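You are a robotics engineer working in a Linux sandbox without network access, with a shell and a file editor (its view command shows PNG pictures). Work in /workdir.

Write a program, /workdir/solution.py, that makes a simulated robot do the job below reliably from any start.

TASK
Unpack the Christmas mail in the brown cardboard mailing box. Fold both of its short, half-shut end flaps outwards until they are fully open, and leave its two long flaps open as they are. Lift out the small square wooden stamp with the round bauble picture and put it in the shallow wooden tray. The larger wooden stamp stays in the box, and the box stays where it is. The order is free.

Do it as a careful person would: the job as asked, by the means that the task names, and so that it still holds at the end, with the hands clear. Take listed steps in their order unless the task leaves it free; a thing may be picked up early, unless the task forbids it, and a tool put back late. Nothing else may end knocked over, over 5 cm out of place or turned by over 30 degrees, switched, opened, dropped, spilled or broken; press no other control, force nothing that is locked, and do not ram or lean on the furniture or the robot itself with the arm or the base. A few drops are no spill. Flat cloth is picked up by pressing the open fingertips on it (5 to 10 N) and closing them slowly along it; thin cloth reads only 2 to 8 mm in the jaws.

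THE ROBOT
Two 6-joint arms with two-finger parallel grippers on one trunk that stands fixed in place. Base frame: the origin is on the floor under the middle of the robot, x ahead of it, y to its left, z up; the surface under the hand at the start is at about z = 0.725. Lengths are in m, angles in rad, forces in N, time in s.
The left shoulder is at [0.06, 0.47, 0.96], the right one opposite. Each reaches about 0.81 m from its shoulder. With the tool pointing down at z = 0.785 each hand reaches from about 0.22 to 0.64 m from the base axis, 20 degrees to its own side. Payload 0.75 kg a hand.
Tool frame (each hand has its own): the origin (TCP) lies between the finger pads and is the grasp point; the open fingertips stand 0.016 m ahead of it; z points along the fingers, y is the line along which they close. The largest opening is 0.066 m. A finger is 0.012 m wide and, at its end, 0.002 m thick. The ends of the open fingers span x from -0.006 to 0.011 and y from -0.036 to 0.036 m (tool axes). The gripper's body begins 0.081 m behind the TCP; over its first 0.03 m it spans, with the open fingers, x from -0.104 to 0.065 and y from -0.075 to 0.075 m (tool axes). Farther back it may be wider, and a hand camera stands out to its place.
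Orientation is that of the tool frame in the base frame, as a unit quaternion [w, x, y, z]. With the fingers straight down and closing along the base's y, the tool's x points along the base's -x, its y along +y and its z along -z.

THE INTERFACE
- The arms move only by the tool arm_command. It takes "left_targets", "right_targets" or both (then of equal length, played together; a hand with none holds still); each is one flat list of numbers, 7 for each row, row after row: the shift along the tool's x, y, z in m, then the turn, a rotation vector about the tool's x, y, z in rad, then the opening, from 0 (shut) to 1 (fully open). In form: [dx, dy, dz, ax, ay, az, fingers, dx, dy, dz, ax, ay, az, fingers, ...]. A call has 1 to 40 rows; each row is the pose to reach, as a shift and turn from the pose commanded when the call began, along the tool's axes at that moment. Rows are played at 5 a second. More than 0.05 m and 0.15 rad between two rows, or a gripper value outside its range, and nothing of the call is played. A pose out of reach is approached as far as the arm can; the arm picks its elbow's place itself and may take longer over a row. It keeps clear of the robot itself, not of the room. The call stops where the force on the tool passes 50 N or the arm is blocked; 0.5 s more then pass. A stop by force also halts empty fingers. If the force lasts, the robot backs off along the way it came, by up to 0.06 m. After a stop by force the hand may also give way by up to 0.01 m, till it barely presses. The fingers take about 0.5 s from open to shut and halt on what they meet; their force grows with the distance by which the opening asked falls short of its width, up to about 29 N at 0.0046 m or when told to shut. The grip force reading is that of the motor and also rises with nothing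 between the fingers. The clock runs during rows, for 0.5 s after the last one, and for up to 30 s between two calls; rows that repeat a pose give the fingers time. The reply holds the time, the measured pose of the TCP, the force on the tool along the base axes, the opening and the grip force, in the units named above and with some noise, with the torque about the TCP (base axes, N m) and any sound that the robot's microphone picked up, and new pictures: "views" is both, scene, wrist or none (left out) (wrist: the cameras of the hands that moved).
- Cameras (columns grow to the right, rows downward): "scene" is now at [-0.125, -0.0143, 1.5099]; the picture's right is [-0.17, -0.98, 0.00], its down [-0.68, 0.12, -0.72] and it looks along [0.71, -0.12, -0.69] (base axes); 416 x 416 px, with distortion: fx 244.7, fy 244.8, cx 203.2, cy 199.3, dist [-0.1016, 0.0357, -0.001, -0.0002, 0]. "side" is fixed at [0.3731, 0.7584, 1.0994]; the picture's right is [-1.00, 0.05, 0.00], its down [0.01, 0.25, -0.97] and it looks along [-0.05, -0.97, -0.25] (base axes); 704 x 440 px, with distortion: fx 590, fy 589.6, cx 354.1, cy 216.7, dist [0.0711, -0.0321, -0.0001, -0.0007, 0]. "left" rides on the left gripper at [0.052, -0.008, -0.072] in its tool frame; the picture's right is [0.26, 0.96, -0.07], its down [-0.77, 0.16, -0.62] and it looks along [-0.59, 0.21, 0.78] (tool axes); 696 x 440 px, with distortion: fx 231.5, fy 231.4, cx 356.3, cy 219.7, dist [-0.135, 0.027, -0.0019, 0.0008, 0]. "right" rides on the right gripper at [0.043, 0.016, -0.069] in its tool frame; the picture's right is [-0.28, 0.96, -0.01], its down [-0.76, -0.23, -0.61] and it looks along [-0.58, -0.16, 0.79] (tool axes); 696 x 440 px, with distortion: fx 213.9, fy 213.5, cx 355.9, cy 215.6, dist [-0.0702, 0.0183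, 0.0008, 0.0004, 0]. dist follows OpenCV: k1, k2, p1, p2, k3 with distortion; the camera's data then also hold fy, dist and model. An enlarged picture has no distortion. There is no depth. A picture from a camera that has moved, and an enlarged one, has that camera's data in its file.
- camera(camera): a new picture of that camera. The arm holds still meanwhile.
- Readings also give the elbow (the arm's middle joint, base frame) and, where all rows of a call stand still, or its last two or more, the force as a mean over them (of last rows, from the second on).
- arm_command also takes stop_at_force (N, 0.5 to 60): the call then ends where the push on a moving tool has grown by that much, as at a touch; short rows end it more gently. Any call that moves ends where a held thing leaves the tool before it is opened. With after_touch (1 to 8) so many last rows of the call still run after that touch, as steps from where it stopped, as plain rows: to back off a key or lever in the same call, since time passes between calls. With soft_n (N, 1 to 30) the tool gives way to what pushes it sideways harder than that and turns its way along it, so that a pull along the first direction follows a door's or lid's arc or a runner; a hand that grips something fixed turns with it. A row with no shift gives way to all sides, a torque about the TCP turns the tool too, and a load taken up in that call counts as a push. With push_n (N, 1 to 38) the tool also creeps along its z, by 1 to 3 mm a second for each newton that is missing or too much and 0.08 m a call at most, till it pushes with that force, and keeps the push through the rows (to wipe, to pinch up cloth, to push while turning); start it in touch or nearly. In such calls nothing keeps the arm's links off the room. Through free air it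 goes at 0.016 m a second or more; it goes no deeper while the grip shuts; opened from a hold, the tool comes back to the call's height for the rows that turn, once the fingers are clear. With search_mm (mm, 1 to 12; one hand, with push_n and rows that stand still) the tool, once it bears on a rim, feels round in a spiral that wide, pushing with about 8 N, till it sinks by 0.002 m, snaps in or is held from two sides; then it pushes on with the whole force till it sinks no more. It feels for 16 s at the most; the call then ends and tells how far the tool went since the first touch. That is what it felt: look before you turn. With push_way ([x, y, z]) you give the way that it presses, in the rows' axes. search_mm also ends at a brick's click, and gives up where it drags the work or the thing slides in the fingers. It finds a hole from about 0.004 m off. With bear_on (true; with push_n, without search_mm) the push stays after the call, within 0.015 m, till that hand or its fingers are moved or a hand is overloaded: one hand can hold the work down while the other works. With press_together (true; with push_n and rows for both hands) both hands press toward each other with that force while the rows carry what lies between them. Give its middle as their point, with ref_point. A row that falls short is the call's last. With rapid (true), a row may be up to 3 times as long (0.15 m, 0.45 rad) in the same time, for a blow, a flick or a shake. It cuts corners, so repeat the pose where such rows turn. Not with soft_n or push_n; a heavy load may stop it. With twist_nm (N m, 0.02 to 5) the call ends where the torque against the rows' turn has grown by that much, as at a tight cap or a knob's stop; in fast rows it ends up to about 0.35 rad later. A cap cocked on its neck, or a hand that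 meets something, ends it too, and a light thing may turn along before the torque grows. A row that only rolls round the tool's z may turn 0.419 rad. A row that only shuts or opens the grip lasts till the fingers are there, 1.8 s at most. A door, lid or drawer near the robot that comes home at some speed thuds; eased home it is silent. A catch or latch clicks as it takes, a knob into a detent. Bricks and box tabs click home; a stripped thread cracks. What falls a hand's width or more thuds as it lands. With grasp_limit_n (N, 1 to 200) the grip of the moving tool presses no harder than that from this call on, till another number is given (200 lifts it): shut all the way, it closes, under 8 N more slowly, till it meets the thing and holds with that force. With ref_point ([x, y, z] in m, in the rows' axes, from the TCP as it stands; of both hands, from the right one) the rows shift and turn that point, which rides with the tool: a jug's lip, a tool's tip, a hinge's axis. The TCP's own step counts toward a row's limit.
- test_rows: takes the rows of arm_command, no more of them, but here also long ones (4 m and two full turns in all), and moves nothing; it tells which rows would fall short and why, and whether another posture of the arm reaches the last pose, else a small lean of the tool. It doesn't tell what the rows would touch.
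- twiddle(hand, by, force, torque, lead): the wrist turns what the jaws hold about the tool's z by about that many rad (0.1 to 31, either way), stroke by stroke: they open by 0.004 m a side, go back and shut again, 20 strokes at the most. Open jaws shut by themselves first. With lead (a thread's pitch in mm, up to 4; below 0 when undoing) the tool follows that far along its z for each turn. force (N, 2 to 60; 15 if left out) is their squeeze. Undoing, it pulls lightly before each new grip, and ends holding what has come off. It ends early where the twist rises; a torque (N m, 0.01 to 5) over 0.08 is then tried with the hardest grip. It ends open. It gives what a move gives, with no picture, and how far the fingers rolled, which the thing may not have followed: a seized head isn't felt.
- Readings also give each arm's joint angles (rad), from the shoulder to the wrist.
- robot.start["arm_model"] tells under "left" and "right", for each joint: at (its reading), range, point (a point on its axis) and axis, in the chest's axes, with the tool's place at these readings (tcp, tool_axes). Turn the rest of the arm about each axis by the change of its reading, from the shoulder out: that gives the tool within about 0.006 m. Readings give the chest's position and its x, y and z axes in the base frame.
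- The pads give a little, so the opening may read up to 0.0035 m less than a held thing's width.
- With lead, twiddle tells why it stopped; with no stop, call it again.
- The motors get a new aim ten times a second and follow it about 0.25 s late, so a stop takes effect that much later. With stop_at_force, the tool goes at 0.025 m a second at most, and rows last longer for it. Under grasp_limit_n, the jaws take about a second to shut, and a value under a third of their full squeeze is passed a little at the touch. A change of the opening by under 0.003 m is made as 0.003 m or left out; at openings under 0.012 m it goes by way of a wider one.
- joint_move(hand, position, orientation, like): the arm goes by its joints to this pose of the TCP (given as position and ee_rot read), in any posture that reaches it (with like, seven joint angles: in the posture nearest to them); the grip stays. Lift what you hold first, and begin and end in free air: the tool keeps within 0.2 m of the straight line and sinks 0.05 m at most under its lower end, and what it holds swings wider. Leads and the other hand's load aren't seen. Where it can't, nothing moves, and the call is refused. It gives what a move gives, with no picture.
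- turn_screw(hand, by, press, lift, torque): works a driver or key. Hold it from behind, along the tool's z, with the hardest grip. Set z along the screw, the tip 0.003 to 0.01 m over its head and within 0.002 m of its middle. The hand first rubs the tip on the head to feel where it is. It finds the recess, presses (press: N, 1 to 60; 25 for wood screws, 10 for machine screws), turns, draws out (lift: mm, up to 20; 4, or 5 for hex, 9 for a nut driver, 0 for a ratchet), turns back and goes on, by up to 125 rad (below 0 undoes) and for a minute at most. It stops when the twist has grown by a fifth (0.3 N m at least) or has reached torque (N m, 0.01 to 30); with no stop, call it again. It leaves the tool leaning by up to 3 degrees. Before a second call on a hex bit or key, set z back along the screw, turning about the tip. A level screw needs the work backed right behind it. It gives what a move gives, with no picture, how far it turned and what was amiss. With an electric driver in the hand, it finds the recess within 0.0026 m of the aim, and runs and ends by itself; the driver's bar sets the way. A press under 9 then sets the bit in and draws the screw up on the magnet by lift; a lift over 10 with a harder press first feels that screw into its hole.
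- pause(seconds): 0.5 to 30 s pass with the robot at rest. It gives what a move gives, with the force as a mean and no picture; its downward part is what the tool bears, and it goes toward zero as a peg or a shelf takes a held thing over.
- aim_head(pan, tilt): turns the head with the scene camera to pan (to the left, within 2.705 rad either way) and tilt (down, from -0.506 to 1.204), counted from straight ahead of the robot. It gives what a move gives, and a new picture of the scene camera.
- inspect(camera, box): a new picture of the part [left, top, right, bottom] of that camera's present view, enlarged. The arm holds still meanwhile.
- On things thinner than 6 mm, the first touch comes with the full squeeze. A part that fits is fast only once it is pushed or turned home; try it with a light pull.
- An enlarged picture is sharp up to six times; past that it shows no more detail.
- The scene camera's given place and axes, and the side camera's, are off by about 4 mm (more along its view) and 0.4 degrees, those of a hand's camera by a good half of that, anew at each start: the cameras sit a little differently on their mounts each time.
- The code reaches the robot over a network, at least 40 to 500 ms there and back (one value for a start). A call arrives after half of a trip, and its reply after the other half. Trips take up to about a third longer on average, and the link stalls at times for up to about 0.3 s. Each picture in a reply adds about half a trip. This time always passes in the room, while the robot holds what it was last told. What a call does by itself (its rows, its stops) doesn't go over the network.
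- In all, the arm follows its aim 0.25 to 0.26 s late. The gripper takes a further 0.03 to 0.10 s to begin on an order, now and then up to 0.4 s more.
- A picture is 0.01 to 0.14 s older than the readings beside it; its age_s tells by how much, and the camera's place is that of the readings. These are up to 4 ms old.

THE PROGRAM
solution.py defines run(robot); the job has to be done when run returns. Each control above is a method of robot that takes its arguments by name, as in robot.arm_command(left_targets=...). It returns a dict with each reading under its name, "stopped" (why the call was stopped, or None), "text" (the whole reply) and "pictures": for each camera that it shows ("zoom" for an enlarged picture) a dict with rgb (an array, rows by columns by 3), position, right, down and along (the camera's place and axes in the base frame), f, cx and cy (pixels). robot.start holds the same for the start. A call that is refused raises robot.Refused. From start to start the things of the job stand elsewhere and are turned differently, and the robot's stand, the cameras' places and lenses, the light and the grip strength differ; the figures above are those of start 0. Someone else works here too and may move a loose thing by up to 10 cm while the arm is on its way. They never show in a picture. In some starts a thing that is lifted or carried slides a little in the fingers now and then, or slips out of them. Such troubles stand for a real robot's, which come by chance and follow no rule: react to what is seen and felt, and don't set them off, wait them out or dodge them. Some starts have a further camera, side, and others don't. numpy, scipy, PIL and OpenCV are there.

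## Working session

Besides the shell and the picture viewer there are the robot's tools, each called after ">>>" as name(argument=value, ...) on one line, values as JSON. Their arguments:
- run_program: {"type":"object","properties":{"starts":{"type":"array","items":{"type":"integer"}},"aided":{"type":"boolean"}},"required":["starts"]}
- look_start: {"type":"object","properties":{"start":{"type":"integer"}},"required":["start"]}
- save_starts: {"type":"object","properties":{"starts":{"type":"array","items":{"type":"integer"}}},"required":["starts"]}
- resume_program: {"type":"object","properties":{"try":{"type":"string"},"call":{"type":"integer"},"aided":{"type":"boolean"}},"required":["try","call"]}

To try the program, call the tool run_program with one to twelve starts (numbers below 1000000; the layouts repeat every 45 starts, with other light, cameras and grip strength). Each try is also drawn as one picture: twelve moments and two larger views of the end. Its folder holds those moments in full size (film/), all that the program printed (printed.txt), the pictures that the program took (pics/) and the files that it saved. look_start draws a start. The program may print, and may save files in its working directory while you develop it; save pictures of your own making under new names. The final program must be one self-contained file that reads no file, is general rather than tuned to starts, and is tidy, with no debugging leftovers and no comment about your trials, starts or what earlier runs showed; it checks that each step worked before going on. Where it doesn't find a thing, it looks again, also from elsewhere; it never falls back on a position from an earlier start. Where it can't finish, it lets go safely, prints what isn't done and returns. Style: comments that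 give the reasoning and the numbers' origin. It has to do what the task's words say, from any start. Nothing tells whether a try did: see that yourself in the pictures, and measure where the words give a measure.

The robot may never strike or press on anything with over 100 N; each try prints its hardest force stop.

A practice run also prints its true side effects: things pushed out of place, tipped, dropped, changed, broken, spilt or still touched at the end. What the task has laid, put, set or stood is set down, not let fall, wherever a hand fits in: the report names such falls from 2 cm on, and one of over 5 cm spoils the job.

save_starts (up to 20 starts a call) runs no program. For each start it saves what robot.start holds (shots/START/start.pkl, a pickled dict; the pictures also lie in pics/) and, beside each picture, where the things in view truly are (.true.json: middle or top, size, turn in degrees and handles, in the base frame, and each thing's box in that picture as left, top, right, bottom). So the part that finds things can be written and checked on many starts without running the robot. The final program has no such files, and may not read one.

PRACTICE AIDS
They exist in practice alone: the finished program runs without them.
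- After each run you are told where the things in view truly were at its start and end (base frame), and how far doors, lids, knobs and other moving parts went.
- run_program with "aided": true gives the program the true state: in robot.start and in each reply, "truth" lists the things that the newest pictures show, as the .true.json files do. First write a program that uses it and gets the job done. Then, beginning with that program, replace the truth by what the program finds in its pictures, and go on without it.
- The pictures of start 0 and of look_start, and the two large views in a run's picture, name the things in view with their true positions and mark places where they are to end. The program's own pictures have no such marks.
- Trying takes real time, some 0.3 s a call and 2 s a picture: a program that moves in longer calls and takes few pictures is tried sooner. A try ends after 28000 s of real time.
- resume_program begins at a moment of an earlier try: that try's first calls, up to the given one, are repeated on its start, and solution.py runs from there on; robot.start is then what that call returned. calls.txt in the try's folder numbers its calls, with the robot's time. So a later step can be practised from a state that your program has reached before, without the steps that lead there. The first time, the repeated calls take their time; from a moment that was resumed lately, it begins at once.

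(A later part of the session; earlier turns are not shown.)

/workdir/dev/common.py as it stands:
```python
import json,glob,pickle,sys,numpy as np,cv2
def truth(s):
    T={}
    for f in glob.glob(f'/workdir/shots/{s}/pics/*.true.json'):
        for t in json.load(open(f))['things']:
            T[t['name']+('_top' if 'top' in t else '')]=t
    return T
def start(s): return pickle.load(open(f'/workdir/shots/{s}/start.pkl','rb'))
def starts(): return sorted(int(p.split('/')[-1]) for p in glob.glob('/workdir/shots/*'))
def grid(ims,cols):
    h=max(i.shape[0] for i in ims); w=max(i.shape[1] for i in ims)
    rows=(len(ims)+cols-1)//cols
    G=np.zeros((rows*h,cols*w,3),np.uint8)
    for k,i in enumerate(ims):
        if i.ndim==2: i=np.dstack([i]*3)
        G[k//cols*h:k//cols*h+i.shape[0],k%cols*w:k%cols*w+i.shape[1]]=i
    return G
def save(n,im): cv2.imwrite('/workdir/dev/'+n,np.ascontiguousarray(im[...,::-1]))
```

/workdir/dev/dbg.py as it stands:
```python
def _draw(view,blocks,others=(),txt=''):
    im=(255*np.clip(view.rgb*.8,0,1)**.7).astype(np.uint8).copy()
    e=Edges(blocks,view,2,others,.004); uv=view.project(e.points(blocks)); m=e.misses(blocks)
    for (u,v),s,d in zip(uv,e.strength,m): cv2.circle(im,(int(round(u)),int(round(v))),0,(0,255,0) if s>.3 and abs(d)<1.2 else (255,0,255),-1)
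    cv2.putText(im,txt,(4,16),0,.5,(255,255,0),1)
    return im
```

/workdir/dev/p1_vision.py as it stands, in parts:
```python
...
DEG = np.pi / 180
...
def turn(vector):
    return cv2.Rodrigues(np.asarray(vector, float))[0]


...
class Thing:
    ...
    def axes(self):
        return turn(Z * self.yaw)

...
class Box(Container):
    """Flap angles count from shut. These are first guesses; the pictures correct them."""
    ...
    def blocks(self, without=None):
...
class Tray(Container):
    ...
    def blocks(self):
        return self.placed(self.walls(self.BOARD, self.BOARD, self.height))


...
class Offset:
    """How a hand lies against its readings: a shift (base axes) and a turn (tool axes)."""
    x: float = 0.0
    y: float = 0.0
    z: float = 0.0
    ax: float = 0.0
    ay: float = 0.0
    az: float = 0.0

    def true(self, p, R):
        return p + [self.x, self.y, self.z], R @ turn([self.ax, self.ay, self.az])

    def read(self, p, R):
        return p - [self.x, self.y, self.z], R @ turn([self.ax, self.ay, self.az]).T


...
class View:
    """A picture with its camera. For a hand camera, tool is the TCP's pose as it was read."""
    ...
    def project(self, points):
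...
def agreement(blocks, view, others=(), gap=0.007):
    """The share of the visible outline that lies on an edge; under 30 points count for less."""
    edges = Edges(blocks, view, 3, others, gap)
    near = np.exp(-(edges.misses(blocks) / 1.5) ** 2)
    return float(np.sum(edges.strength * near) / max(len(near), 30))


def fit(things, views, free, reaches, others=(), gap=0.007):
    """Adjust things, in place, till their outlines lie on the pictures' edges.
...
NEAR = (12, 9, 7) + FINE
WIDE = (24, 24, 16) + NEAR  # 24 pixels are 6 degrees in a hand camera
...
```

```bash
cd /workdir/dev && cat > a6.py <<'E'
from common import *
exec(open('p1_vision.py').read()); exec(open('p2_arm.py').read()); exec(open('dbg.py').read())
np.set_printoptions(suppress=True,linewidth=170,precision=1)
LOG=[]; ims=[]
for s in (0,4,30):
    T,log,pics=pickle.load(open(f'../runs/008_start{s}/out.pkl','rb')); LOG+=log
    b=T['mailing box']; t=T['wooden stamp tray']
    box=Box(*b['centre'][:2],b['foot_top_z'][0],(b['yaw']+90)*DEG,*b['size'])
    tray=Tray(*t['centre'][:2],t['foot_top_z'][0],(t['yaw']+90)*DEG,*t['size'])
    for h,read,pic in pics:
        res=[]
        for ax,ay in [(0,0),(.04,.04),(-.04,.04),(.04,-.04),(-.04,-.04)]:
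            off=Offset(ax=ax,ay=ay); v=View(pic,read,off)
            sc=fit([box,tray],[v],[(off,'ax ay az',.06),(off,'x y z',.007)],WIDE); res.append((sc,off,v))
        sc,off,v=max(res,key=lambda r:r[0])
        r=np.array([off.ax,off.ay,off.az])
        print(s,h,np.array([x[0] for x in res])*100,'shift',1000*np.array([off.x,off.y,off.z]),'tool',r/DEG,'base',read[1]@r/DEG)
        if s==0: ims.append(_draw(v,np.concatenate([box.blocks(),tray.blocks()])))
save('v.png',cv2.resize(grid(ims,3),None,fx=.8,fy=.8,interpolation=cv2.INTER_AREA))
for j in range(6):
    x=np.array([(l[5]-l[4])[j] for l in LOG]); y=np.array([(l[2]-l[3])[j] for l in LOG])
    k=x@y/(x@x); print(j,'factor %.2f'%(1+k),'sd %.4f -> %.4f'%(y.std(),(y-k*x).std()))
E
python3 a6.py; grep -h "^left" ../runs/008_start4/printed.txt | cut -c1-200
```

```text
0 left [75.4 60.2 76.1 60.3 75.4] shift [4.9 2.  3.9] tool [-2.   2.9  1.5] base [ 2.   2.9 -1.5]
0 left [91.3 91.4 91.5 91.1 91.9] shift [2.4 6.4 2. ] tool [-2.2 -0.4  1.4] base [ 1.5  1.7 -1.5]
0 left [70.3 70.6 70.7 70.4 70.5] shift [1.5 3.4 0.6] tool [0.5 1.2 0.8] base [ 0.8  1.  -0.8]
0 left [76.9 76.9 76.4 76.9 76.8] shift [3.4 2.7 0. ] tool [ 3.3 -1.2  1.3] base [ 0.6  3.4 -1.3]
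0 left [81.4 81.4 81.4 81.4 81.2] shift [-0.5  7.   0.1] tool [ 0.1 -2.1  1.3] base [ 0.3  1.9 -1.5]
0 right [70.2 70.2 69.9 71.3 70.1] shift [-13.1 -10.1  -6.5] tool [0.3 0.1 0.8] base [-0.3  0.1 -0.8]
0 right [76.9 76.8 76.5 76.7 76.8] shift [-5.6 -4.4  7.6] tool [-1.4  2.9  2. ] base [ 1.4  2.9 -2. ]
0 right [84.  83.6 83.6 85.3 83.5] shift [ 2.4 -7.2  6.5] tool [3.4 2.3 2. ] base [ 0.3  4.1 -1.9]
0 right [68.6 68.8 66.7 68.  66.7] shift [-16.6  -2.8   7.7] tool [-2.  -1.5  3.1] base [ 2.3  1.  -3.1]
0 right [69.3 70.  69.4 70.4 69.8] shift [-1.5 -9.8  6.5] tool [-2.4 -5.   1.9] base [ 3.1  4.6 -1.9]
0 right [77.3 77.8 77.5 77.3 77.4] shift [-0.9 -6.4  7.4] tool [ 2.1 -4.7  1.5] base [ 2.   4.7 -1.6]
4 left [75.9 65.1 76.  65.3 75. ] shift [ 1.5 14.1  5.3] tool [0.  2.7 0.7] base [ 0.1  2.6 -1. ]
4 left [87.  87.  87.  87.  87.1] shift [1.1 3.9 3. ] tool [-2.7 -0.8  0.3] base [ 2.1  1.9 -0.2]
4 left [73.1 73.  73.  72.9 72.8] shift [-5.9  9.2  1.8] tool [-1.5 -0.2  0.6] base [ 0.6 -1.4 -0.5]
4 left [68.9 68.9 69.1 69.2 69. ] shift [ 5.4  4.4 -3.5] tool [ 2.  -1.3  1.1] base [ 0.2  2.2 -1.5]
4 left [62.7 62.7 62.7 62.8 62.8] shift [2.2 6.1 3.4] tool [ 0.8 -1.1  0.1] base [ 0.9  1.  -0. ]
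4 right [64.3 64.3 36.9 64.4 49.8] shift [2.6 2.7 0.9] tool [ 1.4 -0.3  0.2] base [-1.4 -0.3 -0.2]
4 right [89.5 85.9 86.4 89.6 89.4] shift [10.3 -1.3 13.7] tool [ 0.6  2.1 -0.1] base [-0.6  2.1  0.1]
4 right [72.1 43.  72.2 72.  71.7] shift [-1.4  1.5  4.4] tool [ 0.9 -1.1  0.5] base [-1.4  0.2 -0.5]
4 right [62.3 62.2 62.2 62.3 62.4] shift [-3.6 -6.1  7.2] tool [ 0.8  0.8 -0.1] base [-1.1 -0.3  0.1]
4 right [67.  67.1 67.1 66.9 66.9] shift [ 6.7 -1.1  6.7] tool [-1.6 -0.3 -0.3] base [-0.5  1.5  0.3]
4 right [73.1 73.1 64.  73.2 73.2] shift [-1.3 -0.4  2.6] tool [-0.8 -1.1 -0.1] base [-0.8  1.1  0.1]
30 left [72.4 68.2 72.3 72.3 66.5] shift [-1.7 -1.1  4.3] tool [-1.4 -1.7  0.4] base [ 1.4 -1.7  0. ]
30 left [83.9 83.9 83.9 84.  84.1] shift [-2.2 -4.5  5.1] tool [-0.2 -1.1  0.8] base [ 1.2 -0.6 -0.3]
30 left [81.5 80.9 80.9 81.1 80.8] shift [ 2.8 -0.2  6.1] tool [-1.4  0.8 -0.1] base [ 1.4 -0.8  0.2]
30 left [80.7 80.3 80.6 80.5 80.5] shift [ 3.5 -2.2  3.2] tool [-0.3  1.6  0.3] base [ 1.3 -1.   0.3]
30 left [76.5 76.4 76.6 76.4 76.5] shift [ 1.5 -5.4  2.1] tool [1.1 0.4 0.9] base [ 1.4 -0.6 -0.2]
30 right [76.2 76.2 76.3 76.  76.1] shift [ 0.5 -4.  11.6] tool [-1.1  4.5 -0.2] base [1.1 4.5 0.2]
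30 right [77.4 63.6 79.2 77.3 77.4] shift [-4.8  3.4 11.4] tool [-1.6  2.5  0.8] base [ 1.6  2.5 -0.8]
30 right [55.7 55.8 55.6 55.5 55.8] shift [-4.5  0.7  6.8] tool [1.4 2.  1.6] base [ 1.   2.2 -1.6]
30 right [73.4 72.9 73.2 73.1 73. ] shift [ 0.7 -4.4  5.4] tool [-3.5 -1.8  0.5] base [ 3.3  2.2 -0.5]
30 right [71.9 71.8 71.4 71.7 71.8] shift [10.3 -6.6  9. ] tool [-2.  -5.3 -0.5] base [3.6 4.4 0.5]
30 right [70.9 71.  71.  71.  70.8] shift [ 5.2 -7.8  5.2] tool [ 3.3 -3.3 -0.9] base [3.3 3.4 0.9]
0 factor 0.64 sd 0.0054 -> 0.0052
1 factor 0.95 sd 0.0072 -> 0.0071
2 factor 0.65 sd 0.0114 -> 0.0107
3 factor 0.52 sd 0.0064 -> 0.0055
4 factor 0.76 sd 0.0070 -> 0.0070
5 factor 1.03 sd 0.0056 -> 0.0056
left err [-1.5 -1.1  2.5] dq [1060.1 -341.7  448.    -0.8 -116.3 1059.9] short [-11.6   3.3   5.6  18.2 -10.8  -5.1] dlead [ 3.   0.  -7.  -2.3 -2.   2. ] b 0.0180
left err [-0.1  1.6 -1.7] dq [-11.6   3.3   5.6  18.2 -10.8  -5.1] short [-5.2  1.5 -6.9 -1.5  7.8 -5.4] dlead [-6.   0.  14.   6.3  0.  -4. ] b 0.0180
left err [ 1.1 -0.7  0.2] dq [-5.2  1.5 -6.9 -1.5  7.8 -5.4] short [ 4.6 -0.3  0.9 -1.2  3.7 -1.5] dlead [  0.   0. -14.  -8.   4.   0.] b 0.0180
left err [-0.7  1.8 -3.8] dq [ -881.3  1015.7 -1072.6    -1.2  -113.3  -887.4] short [ -2.3   0.8 -13.    1.7   1.2   1.8] dlead [0. 0. 0. 0. 0. 0.] b 0.0180
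left err [ 1.3 -0.1 -0.4] dq [ -2.3   0.8 -13.    1.7   1.2   1.8] short [ 0.8 -8.3 13.6 -5.9 -6.8 -1.9] dlead [0. 0. 0. 8. 0. 4.] b 0.0180
left err [-0.6  0.1 -4.4] dq [   0.8  -30.1  152.8   -5.9 -124.3   -1.9] short [ 0.  -7.2 -0.9  1.5 -3.   2. ] dlead [  6. -36.  14.  -8.  -4.  -4.] b 0.0180
left err [1.3 1.1 0.6] dq [ 0.  -7.2 -0.9  1.5 -3.   2. ] short [-1.1  2.3 -2.5 -5.3  4.2  1. ] dlead [  0.   0. -11.   8.   0.   4.] b 0.0201
left err [-0.4 -2.   1.7] dq [  -30.8   102.8  -252.7    -5.3   -20.6 -1075.9] short [ 0.7 -7.  18.1  6.8 -8.7 -4.3] dlead [-6.  40.3 -3.  -8.   4.  -4. ] b 0.0201
left err [ 0.3  1.5 -6.1] dq [ 0.7 -7.  18.1  6.8 -8.7 -4.3] short [ -1.3   4.5 -27.3  -2.7  15.8  -3.2] dlead [  6.  -36.1  14.    8.   -4.    0. ] b 0.0181
left err [-0.4 -1.4  4.8] dq [ -1.3   4.5 -27.3  -2.7  15.8  -3.2] short [ 2.7  1.1 12.2 -1.6 -4.2  5.6] dlead [ -6.   33.4 -14.   -8.    4.    0. ] b 0.0167
left err [-0.5 -0.5 -3.2] dq [ 2.7  1.1 12.2 -1.6 -4.2  5.6] short [  0.1   0.5 -11.    3.2   7.1   5.7] dlead [ 6.  0. 14.  0. -4.  4.] b 0.0171
left err [ 0.6  1.  -1.4] dq [   0.1  -30.8  147.     3.2 -119.6    5.7] short [ -0.7  -8.4  12.4  -3.7 -13.   -2.3] dlead [  0.  -34.1   0.    8.    0.    0. ] b 0.0171
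left err [-0.4 -1.1  3.9] dq [ 118.5   32.4 -201.9   -3.7  422.3 2211.3] short [-0.8  4.9  3.8  8.   0.7 -4.5] dlead [  0.   39.1 -14.   -8.    4.    0. ] b 0.0196
left err [-0.1  1.5 -7.5] dq [-0.8  4.9  3.8  8.   0.7 -4.5] short [ -1.1  -2.  -21.2  -2.8   8.   -0. ] dlead [-6.  0. 14.  8.  0. -4.] b 0.0210
left err [ 1.2 -0.7 12. ] dq [ -1.1  -2.  -21.2  -2.8   8.   -0. ] short [ -0.3   2.1  36.    0.4 -13.    2.2] dlead [  0.  -24.5 -14.   -8.    0.    0. ] b 0.0210
left err [ -1.1   1.  -12.8] dq [ -0.3   2.1  36.    0.4 -13.    2.2] short [ -0.4  -0.3 -42.2  -0.1  19.3  -4.9] dlead [ 0.  23.7 14.   4.8 -4.   4. ] b 0.0207
left err [-0.6  0.3  6.4] dq [  -0.4  -43.3  138.2   -0.1 -118.1   -4.9] short [ 1.1  9.7  3.6 -2.7 -4.5  4.3] dlead [  0.  -41.2   0.   -1.5   0.   -4. ] b 0.0206
left err [ 0.4 -0.9  4.8] dq [ 1.1  9.7  3.6 -2.7 -4.5  4.3] short [-0.1  9.8 -2.4  3.   7.8  3.6] dlead [ 6.  35.4  0.  -3.3  0.   4. ] b 0.0177
left err [ 1.9 -0.   0.9] dq [-0.1  9.8 -2.4  3.   7.8  3.6] short [ -0.6 -12.3  25.3  -3.5 -14.2  -4.7] dlead [ -1.5   0.  -14.    8.    4.    0. ] b 0.0206
left err [-2.4 -0.5 -2.6] dq [ -0.6 -12.3  25.3  -3.5 -14.2  -4.7] short [  3.7   1.2 -10.5  -1.4   0.1  -0.2] dlead [ -4.5 -41.3  14.   -8.   -4.   -4. ] b 0.0206
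left err [-0.2  0.8  3.2] dq [  50.5  -35.5   -7.9   -1.4 -227.6 1093.8] short [-2.8  4.3  2.5  5.5 -3.5  5.4] dlead [  6.   0. -14.   0.   0.   4.] b 0.0203
left err [-0.2  0.5 -4.7] dq [-2.8  4.3  2.5  5.5 -3.5  5.4] short [  0.8  -1.3 -12.   -4.    6.3  -2.8] dlead [-6.  40.5 14.   8.   0.   0. ] b 0.0203
left err [ 1.3 -1.5  2. ] dq [  0.8  -1.3 -12.   -4.    6.3  -2.8] short [ 0.4 -3.8 11.6  2.   0.3 -2.2] dlead [  6.  -15.5 -14.   -8.    4.   -4. ] b 0.0199
left err [-1.2  2.6 -0.9] dq [ 0.4 -3.8 11.6  2.   0.3 -2.2] short [ -1.1   6.7 -13.4  -4.9  -0.4   4.4] dlead [  0.  -24.2  14.    8.    0.    0. ] b 0.0203
left err [-0.5 -1.2 -0.3] dq [  -1.1  -11.   118.6   -4.9 -114.6    4.4] short [-0.1 -0.3 -0.7  7.1  1.6 -1.9] dlead [-6.  0.  0. -8. -4.  4.] b 0.0191
left err [ 2.1 -0.4  5.5] dq [ -37.8   84.4 -203.4    7.1  -54.9 1007.6] short [ 1.  -5.1 24.  -7.8 -7.2 -0.4] dlead [  0.   38.2 -14.    8.    0.    0. ] b 0.0191
left err [-0.3  0.9 -8.1] dq [ 1.  -5.1 24.  -7.8 -7.2 -0.4] short [ -3.3  -4.4 -14.7   8.    5.   -4.1] dlead [  6.  -35.2  14.   -8.    0.   -4. ] b 0.0176
left err [-0.6 -0.6  1.8] dq [ -3.3  -4.4 -14.7   8.    5.   -4.1] short [ 1.9  2.4  0.8 -2.1 -0.6 -2. ] dlead [ -6.   0. -14.   8.   4.   0.] b 0.0189
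left err [-0.6  0.6 -1.1] dq [   1.9  -17.6  137.6   -2.1 -117.5   -2. ] short [ 0.1  1.1 -4.4 -1.2 -0.6  2.4] dlead [ 6.  0. 14. -8. -4.  0.] b 0.0189
left err [-3.4 -0.7  1.1] dq [  787.4 -1070.1   987.2    -1.2   602.6 -2351.9] short [-18.8  28.9 -20.1  22.8  18.9 -14. ] dlead [  0.   0. -14.   0.   4.   0.] b 0.0189
left err [ 1.6  1.9 -2.9] dq [-18.8  28.9 -20.1  22.8  18.9 -14. ] short [ -0.7 -13.5   1.4  -6.8  -0.8   0.4] dlead [-6.  37.8  0.   8.   0.   0. ] b 0.0189
left err [-0.5 -1.   1. ] dq [ -0.7 -13.5   1.4  -6.8  -0.8   0.4] short [-1.5  2.3  1.5  6.3 -3.  -6.7] dlead [  0.  -29.6  14.   -8.   -4.    4. ] b 0.0148
```

View /workdir/dev/v.png

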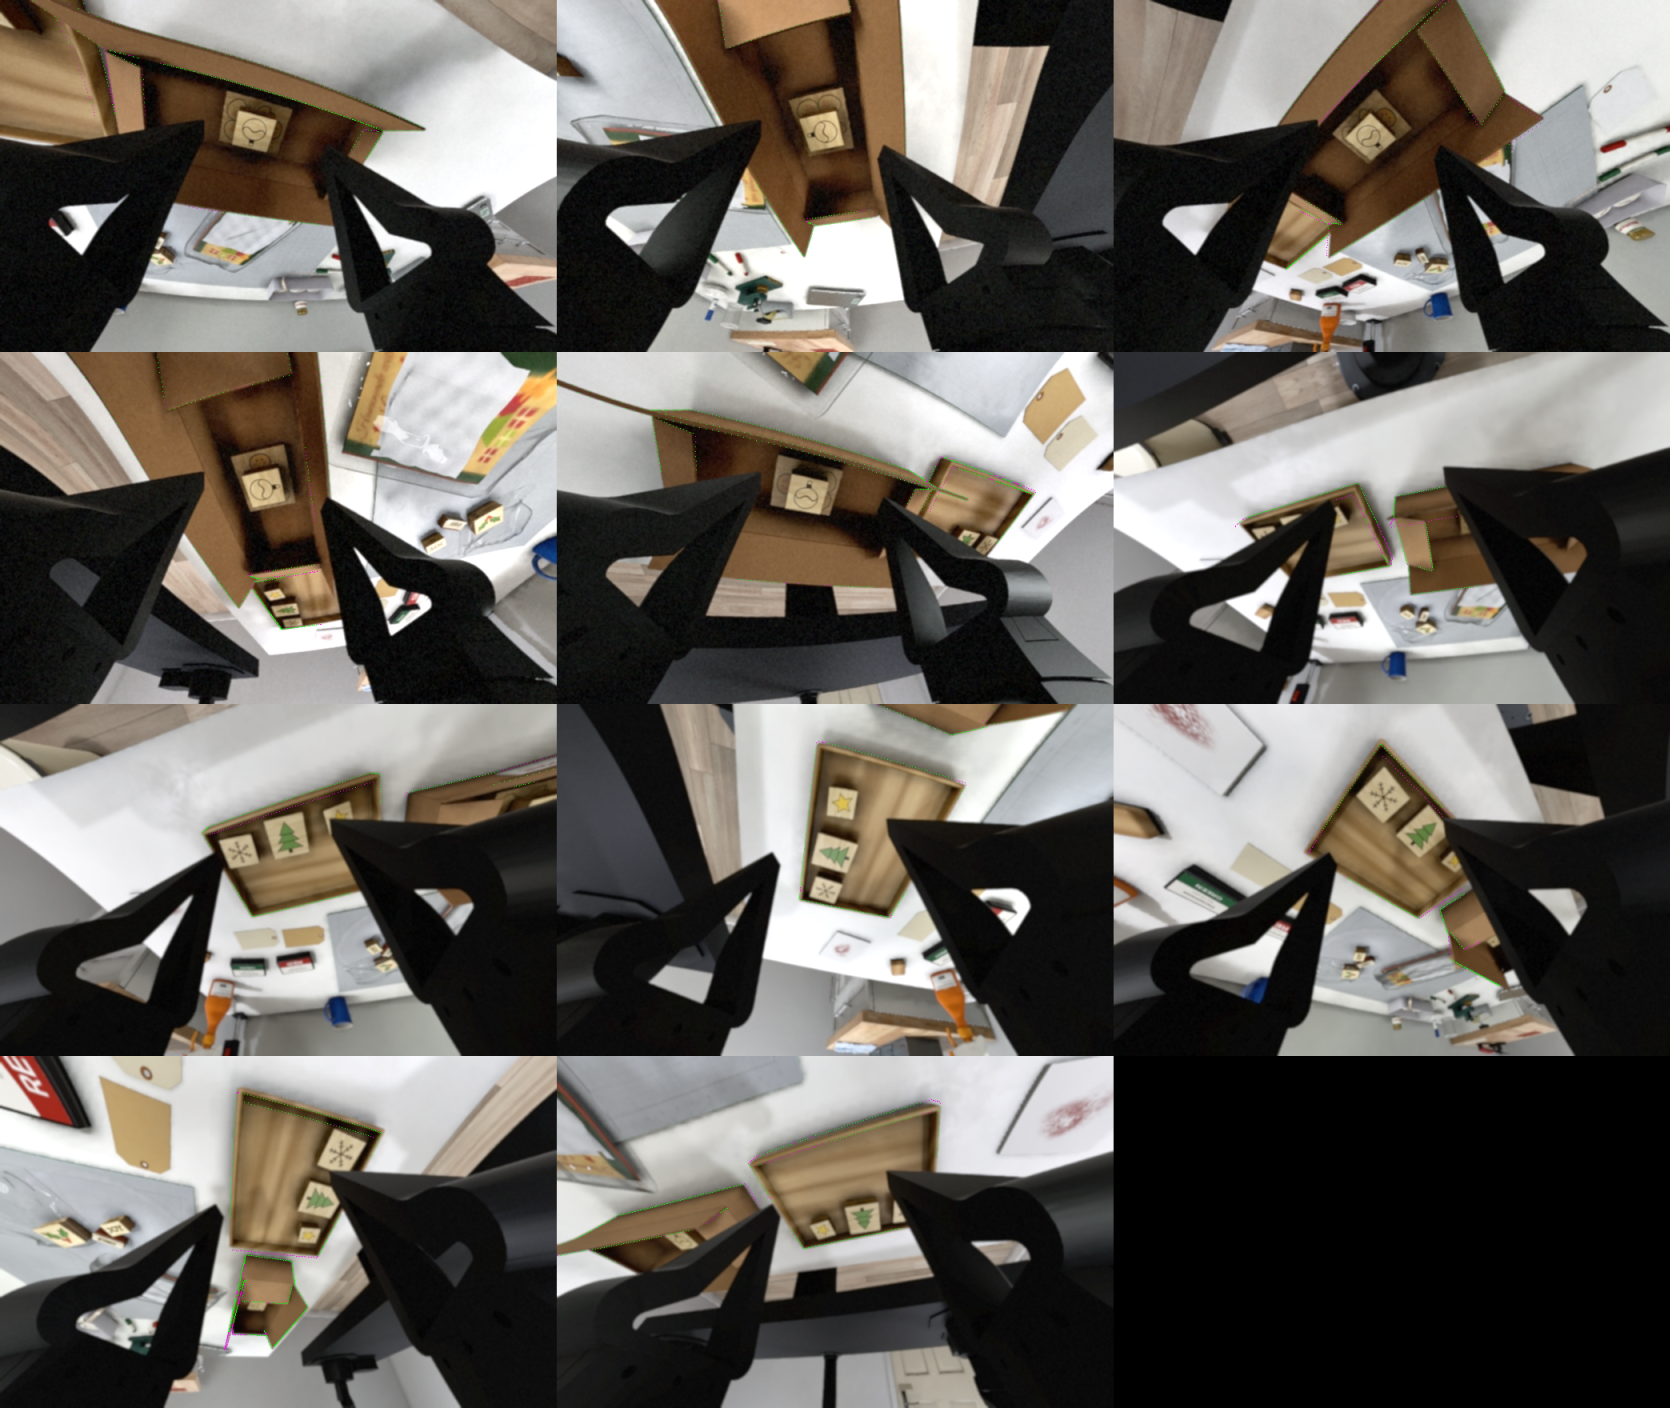

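```bash
cd /workdir/dev && python3 - <<'E'
import re
s=open('p1_vision.py').read()
s=s.replace('''    """How a hand lies against its readings: a shift (base axes) and a turn (tool axes)."""''','''    """How a hand lies against its readings: a shift, and a turn about the TCP, in base axes."""''')
s=s.replace("return p + [self.x, self.y, self.z], R @ turn([self.ax, self.ay, self.az])","return p + [self.x, self.y, self.z], turn([self.ax, self.ay, self.az]) @ R")
s=s.replace("return p - [self.x, self.y, self.z], R @ turn([self.ax, self.ay, self.az]).T","return p - [self.x, self.y, self.z], turn([self.ax, self.ay, self.az]).T @ R")
open('p1_vision.py','w').write(s)
E
cat > a7.py <<'E'
from common import *
exec(open('p1_vision.py').read()); exec(open('p2_arm.py').read()); exec(open('dbg.py').read())
np.set_printoptions(suppress=True,linewidth=170,precision=1)
ims=[]
for s in (0,4,30):
    T,log,pics=pickle.load(open(f'../runs/008_start{s}/out.pkl','rb'))
    b=T['mailing box']; t=T['wooden stamp tray']
    box=Box(*b['centre'][:2],b['foot_top_z'][0],(b['yaw']+90)*DEG,*b['size'])
    tray=Tray(*t['centre'][:2],t['foot_top_z'][0],(t['yaw']+90)*DEG,*t['size'])
    off=Offset(); V=[View(pic,read,off) for h,read,pic in pics if h=='right']
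    fit([box,tray],V,[(off,'ax ay az',.06),(off,'x y z',.007)],WIDE)
    own=[f for v in V for f in ((v.own_offset,'x y z',.002),(v.own_offset,'ax ay az',.01))]
    fit([box,tray],V,[(off,'ax ay az',.06),(off,'x y z',.007),(tray,'length width height BOARD yaw',.01)]+own,NEAR)
    print(s,t['size'],T['wooden stamp tray_top']['size'],1000*np.array([tray.length,tray.width,tray.height,tray.BOARD]),off)
    for v in V:
        o=v.own_offset
        print('   %.2f %.2f'%(agreement(tray.blocks(),v,box.blocks()),agreement(box.blocks(),v,tray.blocks())),1000*np.array([o.x,o.y,o.z]),np.array([o.ax,o.ay,o.az])/DEG)
    for v in V[1:4:2]:
        u=v.project(tray.place).astype(int); im=np.pad(_draw(v,tray.blocks(),box.blocks()),((200,200),(200,200),(0,0)))
        ims.append(cv2.resize(im[u[1]+200-110:u[1]+200+110,u[0]+200-160:u[0]+200+160],None,fx=2.2,fy=2.2,interpolation=cv2.INTER_CUBIC))
save('v.png',grid(ims,2))
E
python3 a7.py
```

```text
0 [0.265, 0.195, 0.028] [0.251, 0.18] [260.3 190.7  22.8  -0.4] Offset(x=-0.0011282722295806848, y=-0.007118055850027974, z=0.002641692259175787, ax=0.03382703434790916, ay=0.06756492048347476, az=-0.032090114206434414)
   0.49 0.85 [-1.3 -2.9  1.2] [-1.8 -0.3  0.5]
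   0.95 0.71 [ 1.7  1.2 -3.2] [-0.4 -0.2 -0.1]
   0.69 0.83 [ 3.6 -0.9 -2.1] [-1.2 -0.3 -0. ]
   0.85 0.92 [-3.   3.9  2.1] [ 1.1  0.4 -1. ]
   0.83 0.65 [ 0.3 -0.8  1.7] [1.5 0.  0.2]
   0.82 0.86 [-1.2 -0.5 -0.4] [0.8 0.3 0.4]
4 [0.315, 0.199, 0.031] [0.298, 0.183] [311.7 196.5  25.7   4.1] Offset(x=0.001814387141089447, y=9.610408371486241e-05, z=0.00042156042281564683, ax=-0.009308454961968691, ay=0.0038640828529106276, az=-0.00043840272950982)
   0.83 0.91 [ 2.2 -1.  -1.1] [ 0.1 -0.5  0.1]
   0.91 0.00 [ 4.2  0.6 -1.1] [-0.1  0.2 -0.3]
   0.88 0.81 [-2.3 -3.1  0.8] [ 0.1 -0.1 -0. ]
   0.88 0.95 [-2.6  0.3  0.2] [ 0.3 -0.1  0. ]
   0.91 0.73 [-2.5 -0.1  1.3] [ 0.3 -0.3  0. ]
   0.81 0.51 [ 0.8  3.2 -0.8] [-0.7  0.7  0.1]
30 [0.299, 0.18, 0.026] [0.283, 0.165] [297.3 178.9  20.7   4.3] Offset(x=0.0018912791071976401, y=-0.006552921979343585, z=0.005596527662850828, ax=0.050110899602025596, ay=0.05599138731099317, az=-0.0009287116496270716)
   0.68 0.91 [-1.8  0.5  3.1] [-1.6  0.8  0.6]
   0.91 0.97 [ 0.6  2.4 -1.6] [-0.5  0.1 -0.4]
   0.94 0.77 [-0.8 -2.3 -0.4] [-0.3  0.1 -0.1]
   0.94 0.88 [ 0.   2.7 -2.1] [ 0.8 -0.6 -0.6]
   0.85 0.91 [-0.6 -1.6  1.5] [ 0.9 -0.5 -0.2]
   0.89 0.82 [ 2.2 -1.6 -1.2] [0.7 0.1 0.7]
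```

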